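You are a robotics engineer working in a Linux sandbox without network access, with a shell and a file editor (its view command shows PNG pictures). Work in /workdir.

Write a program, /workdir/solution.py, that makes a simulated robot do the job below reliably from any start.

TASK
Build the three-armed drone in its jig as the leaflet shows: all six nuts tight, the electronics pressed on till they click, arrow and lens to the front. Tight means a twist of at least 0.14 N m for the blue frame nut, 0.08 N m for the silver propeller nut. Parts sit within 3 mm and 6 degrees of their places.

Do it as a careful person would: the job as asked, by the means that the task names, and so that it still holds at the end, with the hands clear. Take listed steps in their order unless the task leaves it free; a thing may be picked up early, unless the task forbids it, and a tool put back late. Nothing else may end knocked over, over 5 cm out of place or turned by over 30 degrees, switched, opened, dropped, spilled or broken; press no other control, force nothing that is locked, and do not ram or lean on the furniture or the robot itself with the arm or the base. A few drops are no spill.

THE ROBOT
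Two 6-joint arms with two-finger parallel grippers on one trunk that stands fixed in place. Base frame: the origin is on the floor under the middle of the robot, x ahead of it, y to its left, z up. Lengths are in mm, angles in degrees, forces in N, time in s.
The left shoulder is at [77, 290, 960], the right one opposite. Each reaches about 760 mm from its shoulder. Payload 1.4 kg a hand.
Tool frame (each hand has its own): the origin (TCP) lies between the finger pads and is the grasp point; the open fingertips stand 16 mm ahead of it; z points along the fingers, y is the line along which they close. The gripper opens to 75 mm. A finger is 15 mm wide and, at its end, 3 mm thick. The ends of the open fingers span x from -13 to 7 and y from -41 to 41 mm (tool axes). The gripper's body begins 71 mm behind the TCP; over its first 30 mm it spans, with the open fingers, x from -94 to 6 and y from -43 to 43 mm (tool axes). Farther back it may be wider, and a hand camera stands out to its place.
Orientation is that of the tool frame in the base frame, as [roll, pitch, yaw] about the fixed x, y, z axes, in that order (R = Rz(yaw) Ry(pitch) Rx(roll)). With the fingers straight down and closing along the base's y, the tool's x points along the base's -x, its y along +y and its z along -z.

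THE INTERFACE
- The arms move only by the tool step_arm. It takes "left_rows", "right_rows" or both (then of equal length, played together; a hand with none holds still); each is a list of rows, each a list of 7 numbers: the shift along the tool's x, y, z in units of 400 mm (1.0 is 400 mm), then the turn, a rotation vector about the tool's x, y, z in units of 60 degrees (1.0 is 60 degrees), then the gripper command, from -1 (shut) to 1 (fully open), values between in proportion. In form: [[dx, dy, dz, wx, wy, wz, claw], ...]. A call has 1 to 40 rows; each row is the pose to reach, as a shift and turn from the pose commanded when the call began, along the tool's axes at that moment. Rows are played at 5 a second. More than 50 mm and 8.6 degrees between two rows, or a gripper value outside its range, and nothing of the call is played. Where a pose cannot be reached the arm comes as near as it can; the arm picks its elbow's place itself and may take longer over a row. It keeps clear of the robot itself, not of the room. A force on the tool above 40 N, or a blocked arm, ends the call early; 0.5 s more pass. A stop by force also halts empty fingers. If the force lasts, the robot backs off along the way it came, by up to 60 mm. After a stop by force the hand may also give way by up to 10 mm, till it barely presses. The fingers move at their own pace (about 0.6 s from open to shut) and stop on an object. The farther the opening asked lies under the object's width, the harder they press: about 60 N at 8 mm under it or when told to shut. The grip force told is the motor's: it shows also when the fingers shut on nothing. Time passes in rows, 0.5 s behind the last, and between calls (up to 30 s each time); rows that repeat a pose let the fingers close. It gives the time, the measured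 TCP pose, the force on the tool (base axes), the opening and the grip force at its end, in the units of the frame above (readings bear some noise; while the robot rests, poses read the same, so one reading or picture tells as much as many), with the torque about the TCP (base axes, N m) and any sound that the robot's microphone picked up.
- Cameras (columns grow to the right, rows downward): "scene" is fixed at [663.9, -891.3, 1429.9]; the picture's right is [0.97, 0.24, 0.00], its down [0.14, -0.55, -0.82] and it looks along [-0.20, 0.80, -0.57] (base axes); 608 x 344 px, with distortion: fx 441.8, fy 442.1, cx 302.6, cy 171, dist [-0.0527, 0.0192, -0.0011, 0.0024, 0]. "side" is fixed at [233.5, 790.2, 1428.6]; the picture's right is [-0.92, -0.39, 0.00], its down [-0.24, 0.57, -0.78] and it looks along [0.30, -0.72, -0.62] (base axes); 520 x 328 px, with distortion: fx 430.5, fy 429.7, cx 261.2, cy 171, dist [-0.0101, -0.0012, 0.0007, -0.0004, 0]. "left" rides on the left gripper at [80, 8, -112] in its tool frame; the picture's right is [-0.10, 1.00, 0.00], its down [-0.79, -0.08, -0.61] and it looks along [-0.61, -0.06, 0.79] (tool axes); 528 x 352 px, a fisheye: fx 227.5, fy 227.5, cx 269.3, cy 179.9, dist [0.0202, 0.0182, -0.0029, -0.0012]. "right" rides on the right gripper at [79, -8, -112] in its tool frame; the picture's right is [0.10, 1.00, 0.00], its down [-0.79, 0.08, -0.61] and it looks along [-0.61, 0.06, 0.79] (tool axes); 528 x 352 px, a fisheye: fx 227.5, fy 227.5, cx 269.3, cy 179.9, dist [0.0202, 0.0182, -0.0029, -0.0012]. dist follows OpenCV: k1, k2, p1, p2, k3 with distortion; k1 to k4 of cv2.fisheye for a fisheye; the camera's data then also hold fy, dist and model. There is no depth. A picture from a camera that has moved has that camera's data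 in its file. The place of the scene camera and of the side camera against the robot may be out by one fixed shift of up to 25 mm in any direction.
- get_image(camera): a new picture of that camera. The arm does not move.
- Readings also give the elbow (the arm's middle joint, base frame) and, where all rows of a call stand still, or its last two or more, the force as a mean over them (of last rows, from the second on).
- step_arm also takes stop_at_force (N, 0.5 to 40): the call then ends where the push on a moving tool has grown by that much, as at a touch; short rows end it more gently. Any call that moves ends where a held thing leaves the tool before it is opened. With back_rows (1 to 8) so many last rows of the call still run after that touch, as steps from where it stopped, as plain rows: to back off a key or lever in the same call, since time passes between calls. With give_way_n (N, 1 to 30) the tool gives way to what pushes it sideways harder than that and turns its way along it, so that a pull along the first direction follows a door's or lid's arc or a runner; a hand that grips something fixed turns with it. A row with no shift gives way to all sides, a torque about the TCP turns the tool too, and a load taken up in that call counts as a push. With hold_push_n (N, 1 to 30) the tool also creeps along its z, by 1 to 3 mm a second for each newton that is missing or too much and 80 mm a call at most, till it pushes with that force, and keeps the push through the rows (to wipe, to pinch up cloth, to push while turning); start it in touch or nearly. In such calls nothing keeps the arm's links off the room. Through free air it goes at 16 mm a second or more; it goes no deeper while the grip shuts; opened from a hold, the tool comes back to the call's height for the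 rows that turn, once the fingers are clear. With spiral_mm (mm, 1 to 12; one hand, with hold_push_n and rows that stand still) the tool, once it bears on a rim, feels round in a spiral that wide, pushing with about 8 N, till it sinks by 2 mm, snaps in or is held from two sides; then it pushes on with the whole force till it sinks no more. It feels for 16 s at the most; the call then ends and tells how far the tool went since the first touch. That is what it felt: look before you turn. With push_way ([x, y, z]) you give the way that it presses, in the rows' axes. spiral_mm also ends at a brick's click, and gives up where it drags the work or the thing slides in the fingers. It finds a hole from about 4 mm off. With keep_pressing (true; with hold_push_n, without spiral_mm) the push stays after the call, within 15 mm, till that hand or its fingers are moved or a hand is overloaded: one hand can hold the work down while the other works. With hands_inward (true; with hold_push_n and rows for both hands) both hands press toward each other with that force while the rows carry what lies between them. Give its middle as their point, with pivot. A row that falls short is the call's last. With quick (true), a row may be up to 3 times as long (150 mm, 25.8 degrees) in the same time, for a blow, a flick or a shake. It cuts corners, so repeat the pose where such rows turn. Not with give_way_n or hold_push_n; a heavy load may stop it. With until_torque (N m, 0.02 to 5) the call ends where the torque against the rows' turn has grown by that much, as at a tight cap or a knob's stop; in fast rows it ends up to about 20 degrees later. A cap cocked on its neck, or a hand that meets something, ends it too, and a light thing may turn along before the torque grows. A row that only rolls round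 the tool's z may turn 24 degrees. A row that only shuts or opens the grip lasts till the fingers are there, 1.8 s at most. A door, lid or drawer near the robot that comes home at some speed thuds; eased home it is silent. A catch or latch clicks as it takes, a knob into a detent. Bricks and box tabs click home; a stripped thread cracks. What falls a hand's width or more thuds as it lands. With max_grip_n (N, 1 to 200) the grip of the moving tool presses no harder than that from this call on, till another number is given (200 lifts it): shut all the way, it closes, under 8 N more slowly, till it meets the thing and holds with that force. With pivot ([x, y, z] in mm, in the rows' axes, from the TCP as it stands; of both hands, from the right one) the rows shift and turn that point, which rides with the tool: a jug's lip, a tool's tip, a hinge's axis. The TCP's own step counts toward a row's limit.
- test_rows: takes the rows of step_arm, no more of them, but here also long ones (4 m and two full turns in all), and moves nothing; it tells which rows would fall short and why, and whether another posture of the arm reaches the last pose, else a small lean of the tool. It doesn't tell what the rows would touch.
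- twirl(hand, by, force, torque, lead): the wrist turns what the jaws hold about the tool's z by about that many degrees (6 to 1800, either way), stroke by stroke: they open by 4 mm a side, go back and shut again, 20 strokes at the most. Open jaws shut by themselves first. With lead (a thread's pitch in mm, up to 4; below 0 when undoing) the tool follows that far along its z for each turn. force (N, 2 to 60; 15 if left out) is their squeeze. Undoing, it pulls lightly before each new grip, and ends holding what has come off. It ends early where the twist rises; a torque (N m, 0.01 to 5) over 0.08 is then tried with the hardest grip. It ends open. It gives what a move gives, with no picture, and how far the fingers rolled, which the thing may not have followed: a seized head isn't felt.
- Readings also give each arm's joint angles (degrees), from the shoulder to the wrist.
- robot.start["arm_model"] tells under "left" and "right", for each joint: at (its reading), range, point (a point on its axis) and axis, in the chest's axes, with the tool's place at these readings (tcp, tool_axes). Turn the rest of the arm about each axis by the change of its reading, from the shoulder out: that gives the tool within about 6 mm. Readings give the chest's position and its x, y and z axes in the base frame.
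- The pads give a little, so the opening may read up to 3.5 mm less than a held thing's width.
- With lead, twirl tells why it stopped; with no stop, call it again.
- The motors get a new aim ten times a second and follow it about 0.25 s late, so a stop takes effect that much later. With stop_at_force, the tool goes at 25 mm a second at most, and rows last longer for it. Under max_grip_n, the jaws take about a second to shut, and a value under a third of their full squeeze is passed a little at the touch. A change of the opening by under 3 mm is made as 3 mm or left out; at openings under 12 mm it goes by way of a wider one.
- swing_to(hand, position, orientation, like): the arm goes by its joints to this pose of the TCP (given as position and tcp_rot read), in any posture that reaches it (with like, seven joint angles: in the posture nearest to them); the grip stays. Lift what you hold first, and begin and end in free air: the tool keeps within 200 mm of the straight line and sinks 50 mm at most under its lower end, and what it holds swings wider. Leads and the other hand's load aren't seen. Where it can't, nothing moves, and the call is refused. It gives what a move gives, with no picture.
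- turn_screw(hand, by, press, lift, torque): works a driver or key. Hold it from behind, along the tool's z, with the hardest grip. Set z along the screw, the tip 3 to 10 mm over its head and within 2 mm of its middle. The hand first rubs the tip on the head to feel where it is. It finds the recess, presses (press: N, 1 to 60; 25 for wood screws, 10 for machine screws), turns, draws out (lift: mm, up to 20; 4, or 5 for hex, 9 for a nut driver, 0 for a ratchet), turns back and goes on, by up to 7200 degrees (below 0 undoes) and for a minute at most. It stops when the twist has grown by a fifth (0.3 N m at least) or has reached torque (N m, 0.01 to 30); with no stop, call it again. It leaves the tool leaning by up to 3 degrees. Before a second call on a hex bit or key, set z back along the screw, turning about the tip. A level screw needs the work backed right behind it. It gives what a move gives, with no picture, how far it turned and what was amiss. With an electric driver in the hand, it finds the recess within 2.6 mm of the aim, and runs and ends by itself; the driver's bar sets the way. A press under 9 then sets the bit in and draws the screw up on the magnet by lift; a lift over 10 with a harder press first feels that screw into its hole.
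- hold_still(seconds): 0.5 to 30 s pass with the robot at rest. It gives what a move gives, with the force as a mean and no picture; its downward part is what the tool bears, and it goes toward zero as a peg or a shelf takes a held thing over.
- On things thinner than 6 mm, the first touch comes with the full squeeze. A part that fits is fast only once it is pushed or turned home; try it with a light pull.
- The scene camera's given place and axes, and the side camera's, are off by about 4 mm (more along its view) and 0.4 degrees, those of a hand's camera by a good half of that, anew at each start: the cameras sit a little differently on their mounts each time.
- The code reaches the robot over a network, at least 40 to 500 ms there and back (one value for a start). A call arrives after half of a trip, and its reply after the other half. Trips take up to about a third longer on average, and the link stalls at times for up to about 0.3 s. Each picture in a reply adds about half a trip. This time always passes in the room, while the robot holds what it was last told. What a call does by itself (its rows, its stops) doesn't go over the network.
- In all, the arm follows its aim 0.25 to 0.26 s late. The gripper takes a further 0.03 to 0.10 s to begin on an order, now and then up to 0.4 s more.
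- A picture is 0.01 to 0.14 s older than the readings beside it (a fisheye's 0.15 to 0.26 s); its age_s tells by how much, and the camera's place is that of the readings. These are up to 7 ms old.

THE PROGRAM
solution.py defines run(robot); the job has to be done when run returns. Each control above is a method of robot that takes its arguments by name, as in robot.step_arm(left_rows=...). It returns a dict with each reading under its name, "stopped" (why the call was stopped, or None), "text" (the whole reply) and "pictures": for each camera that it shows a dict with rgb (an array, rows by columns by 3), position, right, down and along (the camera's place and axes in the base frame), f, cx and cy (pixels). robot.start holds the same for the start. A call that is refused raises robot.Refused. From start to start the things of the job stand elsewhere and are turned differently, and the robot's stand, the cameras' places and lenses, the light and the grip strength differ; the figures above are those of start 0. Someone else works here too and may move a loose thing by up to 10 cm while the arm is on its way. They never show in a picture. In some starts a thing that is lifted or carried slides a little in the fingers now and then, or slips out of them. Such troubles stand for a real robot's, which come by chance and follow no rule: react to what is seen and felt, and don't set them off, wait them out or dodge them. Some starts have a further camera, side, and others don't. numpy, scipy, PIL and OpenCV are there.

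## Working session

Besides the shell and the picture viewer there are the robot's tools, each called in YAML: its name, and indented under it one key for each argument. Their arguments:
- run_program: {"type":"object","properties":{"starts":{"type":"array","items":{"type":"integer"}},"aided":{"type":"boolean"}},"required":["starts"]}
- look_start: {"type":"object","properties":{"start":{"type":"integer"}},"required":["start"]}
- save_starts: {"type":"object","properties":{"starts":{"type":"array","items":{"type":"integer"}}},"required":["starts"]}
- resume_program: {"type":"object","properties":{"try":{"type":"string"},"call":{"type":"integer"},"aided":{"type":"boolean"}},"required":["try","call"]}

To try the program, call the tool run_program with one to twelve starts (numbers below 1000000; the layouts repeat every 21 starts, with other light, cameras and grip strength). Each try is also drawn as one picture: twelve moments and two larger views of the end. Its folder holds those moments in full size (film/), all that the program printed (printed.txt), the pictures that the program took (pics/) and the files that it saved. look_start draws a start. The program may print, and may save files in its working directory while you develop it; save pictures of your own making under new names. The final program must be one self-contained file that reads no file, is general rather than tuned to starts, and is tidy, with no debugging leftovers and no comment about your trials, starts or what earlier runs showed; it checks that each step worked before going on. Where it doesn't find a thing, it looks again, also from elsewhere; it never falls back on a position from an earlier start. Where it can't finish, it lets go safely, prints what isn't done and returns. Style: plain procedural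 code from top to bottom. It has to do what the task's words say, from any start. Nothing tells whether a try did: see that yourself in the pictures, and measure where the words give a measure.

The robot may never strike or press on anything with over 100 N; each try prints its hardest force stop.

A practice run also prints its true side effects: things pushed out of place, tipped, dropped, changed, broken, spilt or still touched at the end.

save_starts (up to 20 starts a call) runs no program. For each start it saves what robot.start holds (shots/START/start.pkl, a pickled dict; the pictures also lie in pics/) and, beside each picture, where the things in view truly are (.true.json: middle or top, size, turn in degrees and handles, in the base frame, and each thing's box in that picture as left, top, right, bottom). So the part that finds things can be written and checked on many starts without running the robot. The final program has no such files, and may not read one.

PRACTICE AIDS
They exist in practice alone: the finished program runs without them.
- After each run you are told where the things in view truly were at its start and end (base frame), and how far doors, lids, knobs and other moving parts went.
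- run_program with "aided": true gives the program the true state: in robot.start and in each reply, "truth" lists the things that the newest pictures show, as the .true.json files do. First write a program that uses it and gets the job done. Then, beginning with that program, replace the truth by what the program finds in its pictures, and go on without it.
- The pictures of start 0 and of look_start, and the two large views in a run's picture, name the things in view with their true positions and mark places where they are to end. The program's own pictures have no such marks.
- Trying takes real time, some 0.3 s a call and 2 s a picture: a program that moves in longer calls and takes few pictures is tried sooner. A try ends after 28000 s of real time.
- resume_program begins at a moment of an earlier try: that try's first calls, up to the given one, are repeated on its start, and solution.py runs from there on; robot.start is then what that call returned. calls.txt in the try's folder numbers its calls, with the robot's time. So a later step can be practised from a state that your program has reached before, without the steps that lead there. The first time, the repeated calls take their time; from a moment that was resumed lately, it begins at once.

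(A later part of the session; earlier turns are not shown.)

```bash
cd /workdir && wc -l src/*.py && cat src/h_planning.py
```

```text
    56 src/a_base.py
    79 src/b_solids.py
    95 src/c_models.py
   238 src/d_vision.py
    62 src/e_kinematics.py
   245 src/f_motion.py
   145 src/g_finding.py
   374 src/h_planning.py
   360 src/i_handling.py
   127 src/j_survey.py
   215 src/k_build.py
  1996 total

# ---------------------------------------------------------------- room for the hand, ways and grasps

# Where a part may be pinched: point, width, headings of the hand in the part's axes, and a handicap.
# Rough pinches let the part turn in the fingers, and serve only to bring it nearer.
ANY, SQUARE, ALONG, ACROSS, ROUGH = range(0, 360, 15), (0, 90, 180, 270), (0, 180), (90, 270), 10
PINCHES = {
    "arm": [((18, 0, 6), 14, ALONG, 0), ((42, 0, 7), 14, ALONG, 1), ((-10, 0, 6), 14, ALONG, 4), ((60, 0, 6), 14, ALONG, 3),
            ((82, 0, 19), 23.5, ANY, ROUGH)],
    "plate": [((-42, 0, 4), 60, ALONG, 0), ((-30, 0, 4), 60, ALONG, 0), ((38, 0, 3), 60, ALONG, 3), ((-70, 0, 3), 60, ALONG, 5),
              ((62, 0, 3), 60, ALONG, 5), ((38, -19, 22), 4, ANY, ROUGH)],
    "frame nut": [((0, 0, 7), 17, ANY, 0)],
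    "battery": [((0, 0, 12), 28, ACROSS, 0), ((0, 0, 12), 54, ALONG, 1), ((0, 14, 12), 28, ACROSS, 3), ((0, -14, 12), 28, ACROSS, 3),
                ((0, 0, 12), 44, (60, 75, 105, 120, 240, 255, 285, 300), ROUGH), ((0, 0, 12), 60, (15, 30, 150, 165, 195, 210, 330, 345), ROUGH),
                *[((0, y, 12), 36, [a + b for a in ACROSS for b in (-30, -15, 0, 15, 30)], ROUGH + 1) for y in (-19, 19)]],
    "controller": [((0, 0, 10), 34, SQUARE, 0), ((0, 0, 10), 46, ANY, ROUGH),
                   *[((x, y, 10), 40, (a - 15, a, a + 15), ROUGH + 1) for x, y, a in ((-10, 0, 0), (0, -10, 90), (10, 0, 180), (0, 10, 270))]],
    "camera": [((0, 0, 13), 19, ALONG, 0), ((0, 0, 13), 26, ANY, ROUGH), ((-4.5, 0, 13), 27, ANY, ROUGH + 2)],
    "receiver": [((0, 0, 10), 18, ALONG, 0), ((0, 0, 10), 14, ACROSS, 0), ((0, 0, 10), 23, ANY, ROUGH)],
    "antenna": [((0, 0, 43), 14.6, ANY, 0), ((0, 0, 24), 3.6, ANY, 2)],
    "GPS": [((0, 0, 13), 25.4, ANY, 0)],
    "propeller": [((0, 0, 5.5), 15, ALONG, 0), ((0, 0, 5.5), 38, [a + b for a in ALONG for b in (-45, -30, -15, 15, 30, 45)], ROUGH),
                  *[((x, 0, 3.5), 42 - 0.6 * abs(x), [a + b for a in ALONG for b in (-15, 0, 15)], ROUGH + abs(x) / 10) for x in (-30, 30, -43, 43)]],
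    "propeller nut": [((0, 0, 7), 16.4, ANY, 0)],
}
# Balls that hold a hand (middle in the tool's axes, radius), and five along its arm.
BALLS = np.array([[0, 0, 0, 40], [-25, 0, -40, 55], [-44, 0, -85, 72], [-44, 0, -135, 60], [-44, 0, -175, 55], [25, 0, -120, 35],
                  [75, 0, -115, 35], *[[0, 0, 0, 55]] * 5])


def skin(form, spacing=3.0):
    """Points on the edges and the upper faces of a shape."""
    if "skin" not in form:
        count = np.ceil(np.linalg.norm(form["b"] - form["a"], axis=1) / spacing).astype(int)
        points = [np.linspace(a, b, n + 1) for a, b, n in zip(form["a"], form["b"], count)]
        low, high = form["a"].min(0), form["a"].max(0)
        floor = np.mgrid[low[0]:high[0]:spacing, low[1]:high[1]:spacing, 0:1].reshape(3, -1).T
        rays = unit(floor - 1e5 * UP)
        far = cast([(form, np.eye(4))], 1e5 * UP, rays)[0]
        points = np.concatenate(points + [1e5 * UP + rays[far < np.inf] * far[far < np.inf, None]])
        form["skin"] = points[np.unique(np.round(points / 1.5), axis=0, return_index=True)[1]]
    return form["skin"]


def obstacles(job, *left_out):
    return np.concatenate([job["clutter"]] + [carry(at, skin(form)) for form, at in bodies(job, *left_out)])


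@functools.lru_cache(maxsize=None)
def hand_solids(width, opening):
    """The half of the hand at positive y, with the room that a finger sweeps between a width and an opening."""
    a, b = width / 2, opening / 2
    waist = rect(-25, 7, a, b + 7.5)
    return [solid(waist, -11, 16, BLACK, rect(-4.5, 7, a, b + 3)), solid(rect(-78, 7, a + 2, b + 36), -71, -11, BLACK, waist),
            solid(rect(-108, 10, -1, max(50, b + 42)), -100, -64, BLACK), solid(rect(-140, -10, -1, 40), -250, -100, BLACK),
            solid(rect(-15, 88, -1, 18), -130, -118, BLACK),
            solid(rect(-11, 11, -1, 26), -22, 2, BLACK, at=pose([80, 0, -112], [0, -37.6, 0]))]


def hand_hull(opening):
    hull = np.concatenate([np.linspace(s["v"][a], s["v"][b], 7) for s in hand_solids(0, opening) for a, b in s["edges"][:, :2]])
    return np.r_[hull, hull * [1, -1, 1]]


def room(tools, points, width, opening):
    """For each tool pose, how far the hand stays from the points and its body from the mat, and how high its tips are."""
    solids = hand_solids(width, opening)
    corners = np.concatenate([s["v"] for s in solids])
    corners = np.r_[corners, corners * [1, -1, 1]]
    heights = tools[:, 2, :3] @ corners.T + tools[:, 2, 3:] - MAT_TOP
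    out = np.minimum(heights[:, corners[:, 2] < -50].min(1) / 2 - 1, 15)
    for k, tool in enumerate(tools):
        x, y, z = local = tool[:3, :3].T @ points.T - (tool[:3, 3] @ tool[:3, :3])[:, None]
        local[1] = np.abs(y)
        local = local[:, (z < 23) & (y < opening / 2 + 22 - 0.5 * z) & (np.abs(x) < 30 - 1.2 * z)]
        for s in solids:
            out[k] = (s["normals"] @ local - s["offsets"][:, None]).max(0).min(initial=out[k])
    return out, heights.min(1)


def grasps(kind):
    """All ways to hold a part: the tool's pose in the part's axes, the width, a merit, and a number shared by alike ones."""
    form = SHAPES[kind]
    if "grasps" not in form:
        found, groups, period = [], {}, 360 // SYMMETRY.get(kind, 1)
        for k, (point, width, yaws, handicap) in enumerate(PINCHES[kind]):
            for yaw in yaws:
                for pitch in (*range(-50, 30, 10), *range(28, 47, 3), *range(48, 59, 2)):
                    for depth in (2.5, 4, 5.5, 7.5):
                        tool = tool_at(point, yaw, pitch) @ pose([-1.2 - 3 * np.sin(np.radians(pitch)), 0, depth - 16])
                        name = (k, yaw % period, pitch, depth)
                        found.append(dict(tool=tool, width=width, merit=depth - 1.5 - handicap - 0.12 * abs(pitch - 5), name=name,
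                                          rough=handicap >= ROUGH, group=groups.setdefault(name, len(groups))))
        form.update(grasps=found, fits={}, **{key: np.array([g[key] for g in found]) for key in ("tool", "merit", "rough", "group")})
    return form["grasps"]


def spare_rating(spare, least):
    return np.where(spare > least, 4 * np.log(np.clip(spare, 1, 30) / 30), -np.inf)


def reach_rating(hand, tools, hover, least):
    """From 0 down, how near to the arm's limits tool poses are; -inf where they are beyond them or lie too flat."""
    usable = (np.abs(tools[..., 2, 1]) < 0.3) & (tools[..., 2, 2] < -0.5)
    return spare_rating(usable * np.minimum(ease(hand, tools), ease(hand, raised(tools, hover))), least)


def room_rating(kind, grasp, at, points, extra):
    """From 0 down, how much room a grasp of a part at a pose has, with the fingers extra mm wider; -inf with none."""
    form, width, tool = SHAPES[kind], grasp["width"], at @ grasp["tool"]
    if grasp["group"] not in form["fits"]:
        form["fits"][grasp["group"]] = room(grasp["tool"][None], skin(form), width + 3, width + 3)[0][0] > 0.4
    if not form["fits"][grasp["group"]]:
        return -np.inf
    free, low = room(np.array([tool, raised(tool, 12)]), points, width, min(width + extra, 75))
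    if free.min() < 0.3 or low[0] < min(carry(at, form["a"])[:, 2].min() - MAT_TOP, 0) - 0.5:
        return -np.inf
    over = points[points[:, 2] > tool[2, 3]]
    free = min(*free, *room(np.array([raised(tool, height) for height in (24, 36, 48)]), over, width, min(width + extra, 75))[0] - 1.5, 6)
    return 6 * np.log((free + 0.6) / 6.6) if free >= 0.3 else -np.inf


def best_carry(hand, kind, start, goal, points, exact=True, floor=-60.0):
    """The best alike grasps to take a part at one pose and to put it at another: (rating, taking, putting) or None."""
    every, form, best = grasps(kind), SHAPES[kind], None
    reach = [reach_rating(hand, start @ form["tool"], 0, 3), reach_rating(hand, goal @ form["tool"], 25, 8 if exact else 3)]
    hopes = np.full((3, form["group"].max() + 1), -np.inf)
    for row, values in zip(hopes, (*reach, np.where(form["rough"] & exact, -np.inf, form["merit"]))):
        np.maximum.at(row, form["group"], values)
    for group in np.argsort(-hopes.sum(0)):
        if hopes[:, group].sum() <= floor:
            break
        rating, chosen = hopes[:, group].sum(), []
        for side, (at, extra) in enumerate(((start, 12), (goal, 7))):
            top, members = (floor - rating + hopes[side, group], None), np.flatnonzero(form["group"] == group)
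            for k in members[np.argsort(-reach[side][members], kind="stable")]:
                if reach[side][k] > top[0]:
                    value = reach[side][k] + room_rating(kind, every[k], at, points, extra)
                    top = (value, every[k]) if value > top[0] else top
            if top[1] is None:
                break
            rating += top[0] - hopes[side, group]
            chosen.append(top[1])
        if len(chosen) == 2:
            floor, best = rating, (rating, *chosen)
    return best


def best_way(kind, start, goals, points, exact=True, floor=-60.0):
    """The best carry by either hand to one of some goals: (rating, taking, putting, hand, goal) or None."""
    best = None
    for hand in HANDS:
        for goal in goals:
            found = best_carry(hand, kind, start, goal, points, exact, floor)
            floor, best = (found[0], (*found, hand, goal)) if found else (floor, best)
    return best


def promise(kind, at, points, exact, stages):
    """For poses on the mat (places x headings), how well a hand could carry a part between them and a given pose."""
    every, form, best = grasps(kind), SHAPES[kind], np.full(stages.shape[:2], -np.inf)
    for hand in HANDS:
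        hopes = reach_rating(hand, at @ form["tool"], 25 * exact, 8 if exact else 3) + np.where(form["rough"] & exact, -np.inf, form["merit"])
        tried = set()
        for k in np.argsort(-hopes)[:np.isfinite(hopes).sum()]:
            name = every[k]["name"][:3]
            if len(tried) < 6 and name not in tried:
                rating = hopes[k] + room_rating(kind, every[k], at, points, 7 if exact else 12)
                if rating > -np.inf:
                    tried.add(name)
                    best = np.maximum(best, rating + reach_rating(hand, stages @ every[k]["tool"], 0, 10))
    turns = SYMMETRY.get(kind, 1)
    return np.tile(best.reshape(len(best), turns, -1).max(1), turns)


def goals_of(seat):
    """The poses in which a part may be brought to rest on a seat."""
    return [raised(goal_of(dict(seat, yaw=yaw)), seat["rest"]) for yaw in (range(0, 180, 15) if seat["kind"] == "propeller" else [seat["yaw"]])]


def by_then(job, seat=None):
    """The job as it will stand when a seat's turn has come, or at the end."""
    before = list(itertools.takewhile(lambda s: s is not seat, job["seats"][len(job["built"]) - 1:]))
    gone = {s["kind"] for s in before} - {seat and seat["kind"]}
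    return dict(job, parts=[p for p in job["parts"] if p["state"] != "loose" or p["kind"] not in gone], clutter=np.concatenate(
        [job["clutter"]] + [carry(goal, skin(SHAPES[s["kind"]])) for s in before for goal in goals_of(s)[::2]]))


def access(job, part, *left_out):
    """How well a part can be picked up as it lies; -inf if not at all."""
    return (best_way(part["kind"], part["at"], [part["at"]], obstacles(job, part, *left_out), False) or [-np.inf])[0]


def best_stage(job, part, seat):
    """The carry to a free place on the mat from where a part best goes on to a seat, and the rating of going on."""
    kind, goals, now, then = part["kind"], goals_of(seat)[::2], obstacles(job, part), obstacles(by_then(job, seat), part)
    body, heights = skin(SHAPES[kind])[::2] * [1, 1, 0], np.maximum(height_map(job, part), height_map(by_then(job), part))
    places = carry(job["jig"], level_grid(MAT_HALF - 15)[::10, ::10].reshape(-1, 3) + [*MAT_MIDDLE, -1])
    turns = np.array([pose(turn=[0, 0, heading(job["jig"]) + yaw]) @ pose(-body.mean(0)) for yaw in range(0, 360, 15)])
    stages = np.array([pose(place) for place in places])[:, None] @ turns
    free = np.zeros(stages.shape[:2])
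    for k, turn in enumerate(turns):
        spots = places[:, None] + carry(turn, body)
        on_mat = (np.abs(carry(inverse(job["jig"]), spots)[..., :2] - MAT_MIDDLE) < MAT_HALF - 2 + 10 * (kind == "plate")).all((1, 2))
        free[:, k] = np.where(on_mat & (heights[map_cells(spots)].max(1) <= MAT_TOP), 0, -np.inf)
    far = np.min([np.linalg.norm(stages[..., :2, 3] - SHOULDER[hand][:2], axis=-1) for hand in HANDS], 0)
    handy = -45 - np.linalg.norm(stages[..., :2, 3] - [380, 0], axis=-1) / 20
    onward = np.max([handy] + [promise(kind, goal, then, True, stages) for goal in goals], 0)
    hopes = free + promise(kind, part["at"], now, False, stages) + onward - np.maximum(far - 450, 0) / 25
    hopes -= np.linalg.norm(stages[..., :2, 3] - goals[0][:2, 3], axis=-1) / 150
    best = (-np.inf, None, None)
    for _ in range(10):
        cell = np.unravel_index(hopes.argmax(), hopes.shape)
        first = best_way(kind, part["at"], [stages[cell]], now, False) if hopes[cell] > -np.inf else None
        if first:
            second = (best_way(kind, stages[cell], goals, then) or [handy[cell]])[0]
            worth = first[0] / 2 + second - max(far[cell] - 450, 0) / 25
            best = (worth, first, second) if worth > best[0] else best
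        hopes[np.linalg.norm(places - places[cell[0]], axis=1) < 45] -= 3
    return best[1:]


def ground_under(job, place):
    return MAT_TOP if (np.abs(carry(inverse(job["jig"]), place)[:2] - MAT_MIDDLE) < MAT_HALF).all() else MAT_TOP - 2


def combings(hand, part):
    """Ways for a fingertip that turn a propeller end-on to a hand or draw another part nearer, with the part's pose after them."""
    middle, inward = part["at"][:3, 3], toward_shoulder(hand, part["at"])
    if part["kind"] != "propeller":
        behind = np.max((middle - carry(part["at"], skin(SHAPES[part["kind"]]))) @ inward) + 10
        return [(middle + np.arange(-behind, 40, 4)[:, None] * inward, pose(35 * inward) @ part["at"], 0)]
    skew = wrap(heading(part["at"]) - bearing(hand, middle), 180)
    return [(np.array([middle + carry(pose(turn=angle * UP), side * far * inward) for angle in np.linspace(
        skew + np.sign(skew) * (lead + 6), np.sign(skew) * lead, 12)]), about(middle, turn=-skew * UP) @ part["at"], far / 10 - side)
        for side in (1, -1) for far, lead in ((32, 24), (44, 14)) if abs(skew) > 15]


def best_comb(job, part):
    """The hand and the tool poses that comb a part best with shut fingers, which reach farthest with the camera aside."""
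    points, heights, best = obstacles(job, part), height_map(job, part), (-np.inf, None, None)
    for hand in HANDS:
        for spots, after, handicap in combings(hand, part):
            handicap += 10 * (heights[map_cells(carry(after, skin(SHAPES[part["kind"]])))].max() > MAT_TOP + 1)
            for roll, pitch in itertools.product((90, -90), range(21, 60, 3)):
                tip = tool_at(2.5 * UP, bearing(hand, spots[0]), pitch) @ pose(turn=roll * UP) @ pose([-1, 0, -15])
                tools = np.array([pose([*spot[:2], ground_under(job, spot)]) @ tip for spot in spots])
                rating = spare_rating(ease(hand, tools).min(), 3) - handicap - pitch / 10
                if rating > best[0] and room(tools[::3], points, 0, 0)[0].min() > 1:
                    best = (rating, hand, tools)
    return best[1:]


def height_map(job, *left_out):
    """The greatest height within about 14 mm of each place of a 4 mm grid."""
    heights, points = np.full((300, 400), MAT_TOP, np.float32), obstacles(job, *left_out)
    np.maximum.at(heights, map_cells(points), points[:, 2])
    return cv2.dilate(heights, cv2.getStructuringElement(cv2.MORPH_ELLIPSE, (9, 9)))


def map_cells(points):
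    return tuple(np.clip((points[..., k] + shift) / 4, 0, last).astype(int) for k, shift, last in ((0, 100, 299), (1, 800, 399)))


def above(hand, at, height):
    """A pose raised, and drawn in or tilted where it would else come nearer to the arm's limits."""
    inward, across = toward_shoulder(hand, at), np.cross(UP, toward_shoulder(hand, at))
    changes = np.mgrid[0:150:2, -30:31:2].reshape(2, -1).T
    ways = np.tile(np.eye(4), (len(changes), 1, 1))
    ways[:, :3, :3] = Rotation.from_rotvec(changes[:, 1:] * across, degrees=True).as_matrix() @ at[:3, :3]
    ways[:, :3, 3] = at[:3, 3] + height * UP + changes[:, :1] * inward
    lack = np.maximum(min(ease(hand, at), 8) - 0.1 - ease(hand, ways), 0)
    return ways[np.argmin(100 * lack + np.abs(changes) @ [1, 3])]


def route(job, hand, goal, opening=0):
    """A way up, over everything that is known, past the other arm and down to a pose: the rise and the rest, or None."""
    start, part, heights = wish(job, hand), job[hand]["held"], height_map(job)
    hull, beside = hand_hull(round(max(job[hand]["width"], opening))), true_pose(job, other(hand))[None]
    hull = np.r_[hull, carry(part["grip"], skin(SHAPES[part["kind"]])[::3])] if part else hull
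    least = min(15, apart(hand, np.array([start, goal]), beside).min() - 3)
    for inward in (0, 80, 160):
        for level in np.arange(min(start[2, 3], goal[2, 3]), 1000, 10):
            ends = [above(hand, at, max(level - at[2, 3], 0)) for at in (start, goal)]
            drawn = [pose(inward * toward_shoulder(hand, at)) @ at for at in ends if inward]
            stops = [ends[0], *[at for at in drawn if ease(hand, at) > 5], ends[1]]
            way = [at for a, b in zip(stops, stops[1:]) for at in arc(hand, a, b)]
            points = np.array([carry(at, hull) for at in [ends[0]] + way])
            if (points[..., 2] - heights[map_cells(points)]).min() > 10:
                break
        rise = line(start, ends[0], 12) + [ends[0]] if np.linalg.norm(gap(start, ends[0])[:3]) > 3 else []
        way += [ends[1]] + line(ends[1], goal, 12) if np.linalg.norm(gap(goal, ends[1])[:3]) > 3 else []
        if apart(hand, np.array(rise + way), beside).min() > least:
            return rise, way + [goal]
    return None


def arc(hand, start, goal):
    """Poses from one (left out) to another, with each joint turning evenly."""
    a, b, way = joints_for(hand, start)[0], joints_for(hand, goal)[0], gap(start, goal)
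    count = int(max(np.linalg.norm(way[:3]) / 28, np.linalg.norm(way[3:]) / 6, np.abs(b - a).max() / 6)) + 2
    return [tool_for(hand, q) for q in np.linspace(a, b, count)[1:]]


def travel(job, hand, goal, opening=None):
    """Takes a hand through free air to a pose, and sets its opening on the way."""
    way = route(job, hand, goal, opening or 0)
    if way is None:
        raise Setback("the other arm is in the way")
    move(job, hand, way[0] + ([] if opening is None else [opening]) + way[1])
    if np.linalg.norm(gap(job[hand]["read"], job[hand]["aim"])[:3]) > 30:
        raise Setback(f"the {hand} arm is held up")


def home_of(hand):
    side = np.sign(SHOULDER[hand][1])
    return tool_at([290, 420 * side, 960], 25 * side, 15)


def park(job, hand):
    """Takes a hand out of the way, after the other one if that bars the way."""
    if np.linalg.norm(gap(home_of(hand), wish(job, hand))[:3]) > 30:
        if route(job, hand, home_of(hand)) is None:
            travel(job, other(hand), home_of(other(hand)))
        travel(job, hand, home_of(hand))


def limb(hand, tools):
    """Middles of the balls that hold a hand and its arm, for tool poses."""
    swing, lift, elbow = np.radians(joints_for(hand, tools)[0].T[:3, :, None])
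    out = np.cos(swing) * [1, 0, 0] + np.sin(swing) * [0, 1, 0]
    upper, fore = (np.sin(a) * out + np.cos(a) * UP for a in (lift, lift + elbow - np.radians(BEND)))
    arm = [SHOULDER[hand] + 20 * out + a * UPPER * upper + b * FORE * fore for a, b in ((0.6, 0), (1, 0), (1, 0.33), (1, 0.67), (1, 1))]
    return np.concatenate([tools[:, None, :3, 3] + BALLS[:-5, :3] @ tools[:, :3, :3].swapaxes(1, 2), np.stack(arm, 1)], 1)


def apart(hand, tools, beside):
    """How far an arm stays, at each of some tool poses, from the other one at all of its poses beside."""
    far = np.linalg.norm(limb(hand, tools)[:, None, :, None] - limb(other(hand), beside)[None, :, None], axis=-1)
    return (far - BALLS[:, 3] - BALLS[:, 3:]).min((1, 2, 3))


def best_watch(job, hand, part, tool):
    """The pose from which the other hand's camera best tells how far a part lies from the camera of a hand at a pose."""
    form, at, watcher = SHAPES[part["kind"]], tool @ part["grip"], other(hand)
    point, mount, fingers = at[:3, 3] + 5 * UP, job[watcher]["mount"], finger_shape(75)
    view, turns, sights = dict(job[watcher]["lens"], at=mount), [], []
    for slant, turn, pitch in itertools.product((38, 50, 62), range(-80, 81, 20), range(0, 50, 10)):
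        lined, ray = tool_at([0, 0, 0], turn, pitch), tool_at([0, 0, 0], 0, slant)[:3, 2]
        rays = (ray + np.r_[0.2 * np.eye(3), -0.2 * np.eye(3)]) @ lined[:3, :3]
        if in_picture(view, project(view, mount[:3, 3] + 100 * rays), 8).all() and (cast([(fingers, np.eye(4))], mount[:3, 3], rays)[1] < 0).all():
            turns.append(lined @ pose(-mount[:3, 3])), sights.append(ray)
    tools = np.array([pose(point, [0, 0, yaw]) @ pose(-far * ray) @ lined for far in (190, 230, 280, 340)
                      for yaw in range(0, 360, 12) for lined, ray in zip(turns, sights)])
    tools = tools[(ease(watcher, tools) > 12) & (tools[:, 2, 3] > MAT_TOP + 30)]
    beside = np.array([tool, above(hand, tool, 60)])
    swept = np.concatenate([carry(over @ part["grip"], skin(form)[::25]) for over in beside])
    free = np.minimum(apart(watcher, tools, beside), np.min(
        np.linalg.norm(limb(watcher, tools)[:, :3, None] - swept, axis=-1) - BALLS[:3, 3:], (1, 2)))
    tools, rated = tools[np.argsort(-free)[:np.sum(free > 20)]], []
    heights, hull, tried = height_map(job), hand_hull(75), set()
    others, ray = bodies(job, near=point), unit(point - (tool @ job[hand]["mount"])[:3, 3])
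    for watch, spare in zip(tools, -np.sort(-free)):
        eye, points = tuple(carry(watch, mount[:3, 3]).round()), carry(watch, hull)
        if eye not in tried and (points[:, 2] - heights[map_cells(points)]).min() > 15:
            tried.add(eye)
            view.update(at=watch @ mount, near=[(finger_shape(part["width"]), tool @ pose([x, 0, 2])) for x in (-2, 2)])
            edges = outline(view, form, at, others, most=120)
            points = carry(at, edges["local"])
            rates = edge_rates(view, points, edges["normal"]) @ ray * np.exp(-0.5 * (np.linalg.norm(points - point, axis=1) / 60) ** 2)
            worth = np.sum(edges["trust"] * np.tanh(np.linalg.norm(edges["step"], axis=1) / 40) * np.abs(rates) ** 1.3)
            rated.append((worth * min(1, 0.6 + spare / 120), watch))
    rated.sort(key=lambda entry: -entry[0])
    return next((watch for worth, watch in rated[:20] if route(job, watcher, watch, 75)), None)
```

```bash
cd /workdir && cat /tmp/p2.py && cat mk.sh && cat dev/xlib2.py
```

```text
exec(open('/workdir/dev/ld.py').read()); exec(open('/workdir/dev/lay.py').read())
import time
OUT=[]
def say(*a): pass
def pick(job,part,way):
    OUT.append('%s r%d %s %.0f k%d p%d%s'%(part['kind'].replace('propeller','prop'),radius(part),way[3][0],way[0],way[1]['name'][0],way[1]['name'][2],'' if way[4][2,3]>760 else ' ->(%d,%d)'%tuple(way[4][:2,3])) if way[0]<-6 or way[4][2,3]<760 else '')
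    part['at']=way[4]; part['grip']=inverse(way[2]['tool']); job['last']=part
def put_down(*a): pass
def look_again(*a): pass
def comb(job,hand,part,tools):
    OUT.append('COMB %s r%d %s p%d'%(part['kind'],radius(part),hand[0],lean(tools[0]@pose(turn=[0,180,0])))); part['at']=combings(hand,part)[0][1]
shift=float(sys.argv[1])
for h in HANDS: LEARNT[h][9]=shift; LEARNT[h][3]=shift/4.2
for s in map(int,sys.argv[2:]):
    job=layout(s); OUT.clear(); t=time.process_time()
    make_room(job); OUT.append('|| %d s'%(time.process_time()-t))
    for seat in job['seats']:
        seat['base']=job['built'][seat['on']]
        try: fetch(job,seat); p=job['last']; p['state']='fitted'
        except Setback as e: OUT.append('!!'+str(e)); p=dict(at=goal_of(seat))
        job['built'].append(p)
    print(s,round(time.process_time()-t),'; '.join(filter(None,OUT)),flush=True)
#!/bin/bash
cd /workdir; cat src/*.py dev/xlib2.py "$@" > solution.py

import pickle, time, json
np.set_printoptions(suppress=True,precision=2,linewidth=200)
_LOG=open('log.txt','w')
def say(*a): print(*[round(float(x),2) if isinstance(x,(float,np.floating)) else x for x in a],flush=True,file=_LOG)
NAMES={'motor arm':('arm',0,(31.65,0,22)),'orange propeller':('propeller',0,(0,0,4)),'upper frame plate':('plate',90,(-7,0,18)),'blue frame nut':('frame nut',0,(0,0,6)),'silver propeller nut':('propeller nut',0,(0,0,9.4)),'flight controller':('controller',90,(0,0,7)),'flight battery':('battery',90,(0,0,9)),'nose camera':('camera',90,(-4.7,0,10.3))}
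def truth_parts(truth):
    out=[]
    for t in truth:
        if t['name'] not in NAMES: continue
        k,dy,c=NAMES[t['name']]; out.append(dict(kind=k,state='loose',at=pose(t['centre'],[0,0,t['yaw']+dy])@pose(-np.array(c))))
    return out
def dump(job,name):
    n=job['robot'].n
    pickle.dump({k:v for k,v in job.items() if k not in('robot','views')},open('%s_%d.pkl'%(name,n),'wb')); say('DUMP',name,n,'t',job['robot'].last.get('t'))
def restore(robot,path):
    job=pickle.load(open(path,'rb')); job['robot']=robot; robot.n=int(path[:-4].split('_')[-1]); return job
def of(job,kind,state='loose'): return [p for p in job['parts'] if p['kind']==kind and p['state']==state]
def state(job,h,tag): say(tag,'lag',gap(job[h]['read'],job[h]['aim']),'F',job[h]['force'],'T',job[h]['torque'],'w',job[h]['width'])
class Timed:
    def __init__(s,r): s.r=r; s.t={}; s.start=s.last=r.start; s.Refused=r.Refused; s.t0=time.time(); s.truth=r.start.get('truth'); s.n=0; s.pics=0
    def __getattr__(s,n):
        def f(**k):
            t=time.time(); s.n+=1; r=getattr(s.r,n)(**k); e=s.t.setdefault(n,[0,0]); e[0]+=1; e[1]+=time.time()-t
            if 't' in r: s.last=r
            s.truth=r.get('truth') or s.truth
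            if n=='get_image': s.pics+=1
            else:
                l=[x for x in r['text'].split('\n') if x and not x.startswith(('left_','right_','left joints allow','right joints allow','chest','t:','truth'))]
                if l: say('HEARD',s.n,r.get('t'),l)
            return r
        return f
    def report(s): say('TIME',time.time()-s.t0,'cpu',time.process_time(),'sim',s.last.get('t'),{k:(a,round(b)) for k,(a,b) in s.t.items()})
def truth(job,near,name=''):
    T=[t for t in getattr(job['robot'],'truth',None) or [] if name in t['name']]
    if T: t=min(T,key=lambda t:np.linalg.norm(np.array(t['centre'])-near)); say('   TRUTH',t['name'],carry(inverse(job['jig']),t['centre']),t.get('size'),wrap(t.get('yaw',0)-heading(job['jig'])),{k:v for k,v in t.items() if k not in('box','name','centre','size','yaw')})
def resume(robot,path,n):
    """job from a dump, brought to the state after call n"""
    robot=Timed(robot); job=restore(robot,path); robot.n=n; take_readings(job,robot.start); return robot,job
def tr(job,near,name=''):
    job['robot'].get_image(camera='left' if near[1]>0 else 'right'); truth(job,near,name)
def go_on(job,last=19,tries=2):
    for seat in job['seats'][len(job['built'])-1:last]:
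        seat['base']=job['built'][seat['on']]; dump(job,'seat%d'%(len(job['built'])-1))
        for attempt in range(tries):
            try:
                fill(job,seat); break
            except Setback as reason:
                say('SETBACK',reason,job['robot'].n); recover(job)
        job['built'].append(seat['part'] or dict(kind='none'))
    dump(job,'end')
    for hand in HANDS: park(job,hand)
    job['robot'].report()
def take_up(robot,path,n=None):
    robot=Timed(robot); job=restore(robot,'/workdir/runs/'+path); job.setdefault('clicks',sum(bool(s['clicks'] and s['part']) for s in job['seats'])); take_readings(job,dict(robot.start,text=''))
    k=len(job['built'])-1; LEARNT.update({h:job['model'][OWN[h]] for h in HANDS})
    for old,new in zip(job['seats'][k:],leaflet(job['parts'][0])[k:]): old.update({a:b for a,b in new.items() if a not in('part','yaw') and (a!='base' or a not in old)})
    return job
```

```bash
cd /workdir && cat src/a_base.py src/e_kinematics.py src/f_motion.py
```

```text
import functools
import itertools

import cv2
import numpy as np
from scipy.linalg import block_diag
from scipy.spatial.transform import Rotation

# ---------------------------------------------------------------- poses (4 x 4 matrices; mm and degrees)

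UP = np.array([0.0, 0.0, 1.0])


def pose(place=(0, 0, 0), turn=(0, 0, 0)):
    """A pose from a place and a rotation vector."""
    out = np.eye(4)
    out[:3, :3] = cv2.Rodrigues(np.radians(np.array(turn, float)))[0]
    out[:3, 3] = place
    return out


def inverse(a):
    out = np.eye(4)
    out[:3, :3] = a[:3, :3].T
    out[:3, 3] = -a[:3, :3].T @ a[:3, 3]
    return out


def carry(a, points):
    return np.asarray(points, float) @ a[:3, :3].T + a[:3, 3]


def turn_of(a):
    return Rotation.from_matrix(a[:3, :3]).as_rotvec(degrees=True)


def heading(a):
    return np.degrees(np.arctan2(a[1, 0] - a[0, 1], a[0, 0] + a[1, 1]))


def lean(a):
    return np.degrees(np.arccos(np.clip(a[2, 2], -1, 1)))


def about(point, shift=(0, 0, 0), turn=(0, 0, 0)):
    """The motion that turns about a point and then shifts."""
    return pose(np.add(point, shift), turn) @ pose(-np.asarray(point, float))


def unit(v):
    return v / (np.linalg.norm(v, axis=-1, keepdims=True) + 1e-12)


def wrap(angle, period=360.0):
    return (angle + period / 2) % period - period / 2


# ---------------------------------------------------------------- the arms' geometry

HANDS = ("left", "right")
SHOULDER = {"left": np.array([60.0, 300, 960]), "right": np.array([60.0, -300, 960])}
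UPPER, FORE, BEND, WRIST, HAND, STEP = 264.0, 252.24, 13.76, 74.0, 166.6, 44.0
LEARNT = {hand: np.zeros(12) for hand in HANDS}  # the arms' errors, as far as they are known


def tool_at(place, yaw=0.0, pitch=0.0):
    """The tool pose with level closing line whose fingers point down, and by pitch toward the heading yaw."""
    return pose(place, [0, 0, yaw]) @ pose(turn=[0, 180 - pitch, 0])


def joints_for(hand, at):
    """Joint angles for tool poses (... x 4 x 4), and how many mm of stretch the arm has left."""
    x, z = at[..., :3, 0], at[..., :3, 2]
    w = at[..., :3, 3] - STEP * x - HAND * z - SHOULDER[hand]
    swing = np.arctan2(w[..., 1], w[..., 0])
    out = np.stack([np.cos(swing), np.sin(swing), 0 * swing], -1)
    across = np.cross(UP, out)
    dip = np.arctan2(np.sum(z * out, -1), z[..., 2]) % (2 * np.pi)
    r, h = np.hypot(w[..., 0], w[..., 1]) - 20 - WRIST * np.sin(dip), w[..., 2] - WRIST * np.cos(dip)
    elbow = np.arccos(np.clip((r * r + h * h - UPPER ** 2 - FORE ** 2) / (2 * UPPER * FORE), -1, 1))
    lift = np.arctan2(r, h) - np.arctan2(FORE * np.sin(elbow), UPPER + FORE * np.cos(elbow))
    x0 = np.cos(dip)[..., None] * out - np.sin(dip)[..., None] * UP
    roll = np.arctan2(np.sum(x * np.cross(z, x0), -1), np.sum(x * x0, -1))
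    q = np.stack([swing, lift, elbow, dip - lift - elbow, np.arcsin(np.clip(np.sum(z * across, -1), -1, 1)), roll], -1)
    return np.degrees(q) + [0, 0, BEND, -BEND, 90, 0], UPPER + FORE - np.hypot(r, h)


def tool_for(hand, q):
    swing, lift, elbow, wrist, sway, roll = np.radians(q)
    out, across = np.array([np.cos(swing), np.sin(swing), 0]), np.array([-np.sin(swing), np.cos(swing), 0])
    upper, fore, last = (np.sin(a) * out + np.cos(a) * UP for a in (lift, lift + elbow - np.radians(BEND), lift + elbow + wrist))
    z, x0 = np.sin(sway) * last - np.cos(sway) * across, np.cross(across, last)
    x = np.cos(roll) * x0 + np.sin(roll) * np.cross(z, x0)
    at = np.eye(4)
    at[:3, :3] = np.c_[x, np.cross(z, x), z]
    at[:3, 3] = SHOULDER[hand] + 20 * out + UPPER * upper + FORE * fore + WRIST * last + HAND * z + STEP * x
    return at


def ease(hand, at):
    """How much room (about mm or degrees) tool poses leave to the arm's limits, truly and as read; below 0 there is none."""
    q, stretch = joints_for(hand, np.array([at, pose(-LEARNT[hand][9:]) @ at]))
    q[1] -= LEARNT[hand][:6]
    return np.min([stretch, 88 - abs(q[..., 3]), 85 - abs(q[..., 4] - 90), 118 - abs(q[..., 5]), 165 - q[..., 2],
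                   100 - abs(q[..., 0]), q[..., 1] + 40], (0, 1))


def toward_shoulder(hand, at):
    return unit((SHOULDER[hand] - at[:3, 3]) * [1, 1, 0])


def bearing(hand, point):
    return np.degrees(np.arctan2(point[1] - SHOULDER[hand][1], point[0] - SHOULDER[hand][0]))


def other(hand):
    return HANDS[hand == "left"]


# ---------------------------------------------------------------- moving and looking with a hand
# The readings differ from the true pose by six joint offsets, sag at three joints and a shift of the whole arm.
# One Kalman filter learns these for both arms, and the jig's x, y and heading, from pictures of the jig.

ERRORS = np.array([0, -0.35, 0.5, 0, 0, 0, 0.5, -0.4, 0.9, 0, 0, 1.5])
ERRORS_SPREAD = np.array([0.7, 0.5, 0.5, 2.2, 1.8, 2, 0.2, 0.2, 0.25, 15, 8, 4])
ERRORS_DRIFT = np.array([0.04, 0.04, 0.04, 0.08, 0.08, 0.08, 0.02, 0.02, 0.02, 0.15, 0.15, 0.15])
OWN = {"left": slice(3, 15), "right": slice(15, 27)}
PLAY = np.array([0.15, 0.12, 0.15, 0.25, 0.25, 0.3])
STIFFNESS = np.array([1400, 1400, 1400, 175, 175, 175])  # N mm per degree


class Setback(Exception):
    """A step did not work; the text tells why."""


def gap(a, b):
    """Shift and turn from pose b to pose a."""
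    return np.r_[a[:3, 3] - b[:3, 3], turn_of(a @ inverse(b))]


def raised(at, height):
    return pose([0, 0, height]) @ at


def take_readings(job, reply):
    heard = " ".join(line for line in reply.get("text", "").splitlines() if line.startswith("heard"))
    job["clicks"] += heard.count("snap") + heard.count("click") - heard.count("pop")
    for hand in HANDS:
        if hand + "_position" in reply:
            read = pose(reply[hand + "_position"])
            read[:3, :3] = Rotation.from_euler("xyz", reply[hand + "_tcp_rot"], degrees=True).as_matrix()
            job[hand].update(read=read, width=reply[hand + "_gripper_width"], force=np.array(reply[hand + "_ft_force"]),
                             torque=np.array(reply[hand + "_wrist_torque"]))


def joint_errors(q, errors):
    wrist = 0.5 * np.sin(np.radians(q[1] + q[2] + q[3]))
    elbow = 0.63 * np.sin(np.radians(q[1] + q[2] - BEND)) + wrist
    return errors[:6] + np.r_[0, errors[6:9] * [0.66 * np.sin(np.radians(q[1])) + elbow, elbow, 2 * wrist], 0, 0]


def true_pose(job, hand, read=None, model=None):
    read, errors = job[hand]["read"] if read is None else read, (job["model"] if model is None else model)[OWN[hand]]
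    q = joints_for(hand, read)[0]
    return pose(errors[9:]) @ tool_for(hand, q + joint_errors(q, errors)) @ inverse(tool_for(hand, q)) @ read


def wish(job, hand):
    """The true pose that the present command stands for."""
    return true_pose(job, hand, job[hand]["aim"])


def command_for(job, hand, at):
    """The command for a true pose; never quite at full stretch, where the arm strays from its readings."""
    errors = job["model"][OWN[hand]]
    at = pose(-errors[9:]) @ at
    q = read = joints_for(hand, pose(max(2.5 - joints_for(hand, at)[1], 0) * toward_shoulder(hand, at)) @ at)[0]
    for _ in range(2):
        read = q - joint_errors(read, errors)
    return tool_for(hand, read)


def line(a, b, step=40.0, turn=7.0):
    """Poses in a straight line from a (left out) to b."""
    way = gap(b, a)
    n = int(max(np.linalg.norm(way[:3]) / step, np.linalg.norm(way[3:]) / turn)) + 1
    return [about(a[:3, 3], way[:3] * k / n, way[3:] * k / n) @ a for k in range(1, n + 1)]


def move(job, hand, way, **options):
    """Plays a way of true tool poses as rows; a number in it sets the opening. Tells whether all rows were played."""
    arm = job[hand]
    aims, longest = [(arm["aim"], arm["opening"])], 3 if options.get("quick") else 1
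    for step in way:
        aim, opening = aims[-1]
        aims += [(at, opening) for at in line(aim, command_for(job, hand, step), 48 * longest, 8.3 * longest)
                 ] if np.ndim(step) else [(aim, step)]
    for first in range(1, len(aims), 40):
        steps = [(inverse(arm["aim"]) @ aim, opening) for aim, opening in aims[first:first + 40]]
        rows = [np.r_[at[:3, 3] / 400, turn_of(at) / 60, np.clip(opening / 37.5 - 1, -1, 1)].tolist() for at, opening in steps]
        reply = job["robot"].step_arm(**{hand + "_rows": rows}, **options)
        take_readings(job, reply)
        arm["aim"], arm["opening"] = aims[first + len(steps) - 1]
        short = bool(reply["stopped"]) or any("out of reach" in name for name in reply)
        if short:
            stay(job, hand, reply[hand + "_joint angles"])
        if arm["held"] and arm["opening"] == 0 and ("left the tool" in reply["text"] or arm["width"] < 0.5 * arm["held"]["width"] - 1):
            part, arm["held"] = arm["held"], None
            forget(job, part, true_pose(job, hand)[:3, 3])
            raise Setback(f"the {part['kind']} slipped out of the fingers")
        if short:
            return False
    return True


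def stay(job, hand, joints):
    """Makes a hand's present pose the commanded one, which is not known after a stop."""
    at = job[hand]["aim"] = job[hand]["read"]
    try:
        take_readings(job, job["robot"].swing_to(hand=hand, position=at[:3, 3].tolist(), like=list(joints),
                                                 orientation=Rotation.from_matrix(at[:3, :3]).as_euler("xyz", degrees=True).tolist()))
    except job["robot"].Refused:
        pass


def forget(job, part, place):
    """Strikes a part from the list of known ones, and notes where to look for it first."""
    job["parts"] = [p for p in job["parts"] if p is not part]
    job["lost"].append(place)


def pushed(hand, at, point, force):
    """The pose to wish for so that a hand that is stopped at a pose pushes with a force (a vector) at a point."""
    q, tip = joints_for(hand, at)[0], pose(carry(inverse(at), point))
    return tool_for(hand, q + force @ np.degrees(rates_of(lambda q: tool_for(hand, q) @ tip, q)[:3]) / STIFFNESS)


def slide_to(job, hand, at, step=40.0, rest=0, **options):
    return move(job, hand, line(wish(job, hand), at, step) + [at] * rest, **options)


def find_mount(job, hand, picture):
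    """The camera's pose on its hand, corrected by where the picture shows the fingers."""
    view, fingers = balance(make_view(picture)), finger_shape(job[hand]["width"])
    view["at"] = inverse(job[hand]["read"]) @ view["at"]
    at, share = fit([view], fingers, slide(view, fingers, np.eye(4), 8), [2, 2, 3, 0.25, 0.25, 0.25], reaches=(4, 3, 2, 1.5),
                       pivot=view["at"][:3, 3], prior=np.eye(4), axes=view["at"][:3, :3])
    return inverse(at) @ view["at"] if share > 0.4 else view["at"]


def place_view(job, view, tool):
    arm = job[view["hand"]]
    view.update(tool=tool, at=tool @ arm["mount"], near=[(finger_shape(view["width"]), tool)])


def snap(job, hand, picture=None):
    """A picture of a hand's camera, placed by the readings."""
    if picture is None:
        reply = job["robot"].get_image(camera=hand)
        take_readings(job, reply)
        picture = reply["pictures"][hand]
    view = make_view(picture)
    view.update(hand=hand, read=job[hand]["read"], width=job[hand]["width"], seen=None)
    place_view(job, view, true_pose(job, hand))
    return balance(view, job["jig"], bodies(job, near=view["tool"][:3, 3]) + carried(job, view))


def bodies(job, *left_out, near=None, radius=260):
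    """Shapes and poses of the jig and of the parts that stand somewhere."""
    out = [(SHAPES[p["kind"]], p["at"]) for p in job["parts"] if p["state"] != "held"
           and not any(p is q for q in left_out) and (near is None or np.linalg.norm(p["at"][:3, 3] - near) < radius)]
    return out if job["jig"] is None else [(SHAPES["jig"], job["jig"])] + out


def carried(job, view):
    part = job[view["hand"]]["held"]
    return [(SHAPES[part["kind"]], view["tool"] @ part["grip"])] if part else []


def rates_of(function, x):
    base = function(x)
    return np.array([gap(function(x + 0.01 * d), base) / 0.01 for d in np.eye(len(x))]).T


def learn(job, mismatch, cov):
    """Updates the model so that a pair of poses that depend on it agrees, unless they are far too far apart."""
    rates = rates_of(lambda model: mismatch(model)[0], job["model"]) - rates_of(lambda model: mismatch(model)[1], job["model"])
    error, weight = gap(*mismatch(job["model"])), np.linalg.inv(rates @ job["doubt"] @ rates.T + cov)
    if error @ weight @ error < 60:
        gain = job["doubt"] @ rates.T @ weight
        job.update(model=job["model"] - gain @ error, doubt=job["doubt"] - gain @ rates @ job["doubt"])
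        LEARNT.update({hand: job["model"][OWN[hand]] for hand in HANDS})
    else: say("OUTLIER", error)  #DBG


def jig_pose(model):
    return pose([model[0], model[1], MAT_TOP + 1], [0, 0, model[2]])


def goal_of(seat):
    return seat["base"]["at"] @ pose(seat["place"], [0, 0, seat["yaw"]])


def offset(kind, at, goal):
    """Shift and turn from a part's pose to a goal; round parts and propellers may have any heading."""
    miss = gap(goal, at)
    if SYMMETRY.get(kind, 1) > 2 or kind == "propeller":
        miss[3:] = np.degrees(np.cross(at[:3, 2], goal[:3, 2]))
    return miss


def play_of(job, part):
    """The freedom of a part of the drone: its play on its seat, and not far from where it was seen last."""
    pivot, axes = part["at"][:3, 3], job["jig"][:3, :3]
    way, stay = freedom(pivot, part["play"], axes), freedom(pivot, [0.7, 0.7, 1, 1.5, 1.5, 1], axes)
    pull = way["stiff"] @ offset(part["kind"], part["at"], goal_of(part["seat"]))
    return dict(way, stiff=way["stiff"] + stay["stiff"], usual=np.linalg.solve(way["stiff"] + stay["stiff"], pull))


def sight(job, views, wide=False):
    """Fits views and the drone's parts to the jig and to each other, and learns the arms' errors from that.

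    Gives the share of the jig's and the drone's edges that the first view shows where they should be.
    """
    drone, chains = [p for p in job["parts"] if p["state"] == "fitted"], {}
    for part in sorted(drone, key=lambda p: p["at"][2, 3]):
        chains[id(part)] = chains.get(id(part["seat"]["base"]), []) + [play_of(job, part)]
    things = [(SHAPES["jig"], job["jig"], [])] + [(SHAPES[p["kind"]], p["at"], chains[id(p)]) for p in drone]
    whole = merged([thing[:2] for thing in things])
    hidden = [(SHAPES[p["kind"]], p["at"]) for p in job["parts"] if p["state"] == "loose"] + carried(job, views[0])
    hidden, ways = hidden + views[0]["near"] * (len(views) > 1), []
    for view in views:
        way = freedom(view["tool"][:3, 3], [12, 12, 12, 5, 5, 5] if wide else [1.5, 1.5, 1.5, 0.7, 0.7, 0.7])
        turn = inverse(slide(view, whole, np.eye(4), *((36, hidden, (-5, -2.5, 0, 2.5, 5)) if wide else (8, hidden))))
        ways.append(dict(way, x=np.r_[carry(turn, way["pivot"]) - way["pivot"], turn_of(turn)]))
    shares, counts = adjust([(view, [way]) for view, way in zip(views, ways)], things, hidden,
                            (8, 6, 4, 3, 2, 1.5) if wide else (5, 3, 2, 1.5), 0.2)
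    share = np.sum(shares * counts, 1) / np.maximum(counts.sum(1), 100)
    say("    sight", share, counts.sum(1).round(), *[w["x"] for w in ways])  #DBG
    if share[0] > 0.45:
        for part in drone:
            part["at"] = motion(chains[id(part)]) @ part["at"]
        for view, way, good in zip(views, ways, share > 0.45):
            if good:
                place_view(job, view, motion([way]) @ view["tool"])
                anchor(job, view, way["cov"])
    return share[0]


def anchor(job, view, cov):
    """Learns from the pose that a view was found to have against the jig."""
    hand, seen = view["hand"], inverse(job["jig"]) @ view["tool"]
    play = rates_of(lambda q: tool_for(hand, q), joints_for(hand, view["read"])[0]) * PLAY
    job["doubt"][OWN[hand], OWN[hand]] += np.diag(ERRORS_DRIFT ** 2)
    learn(job, lambda model: (jig_pose(model) @ seen, true_pose(job, hand, view["read"], model)),
          cov + play @ play.T + np.diag([0.2, 0.2, 0.2, 0.02, 0.02, 0.02]))
    view["seen"] = seen


def observe(job, hand):
    view = snap(job, hand)
    sight(job, [view])
    return view
```

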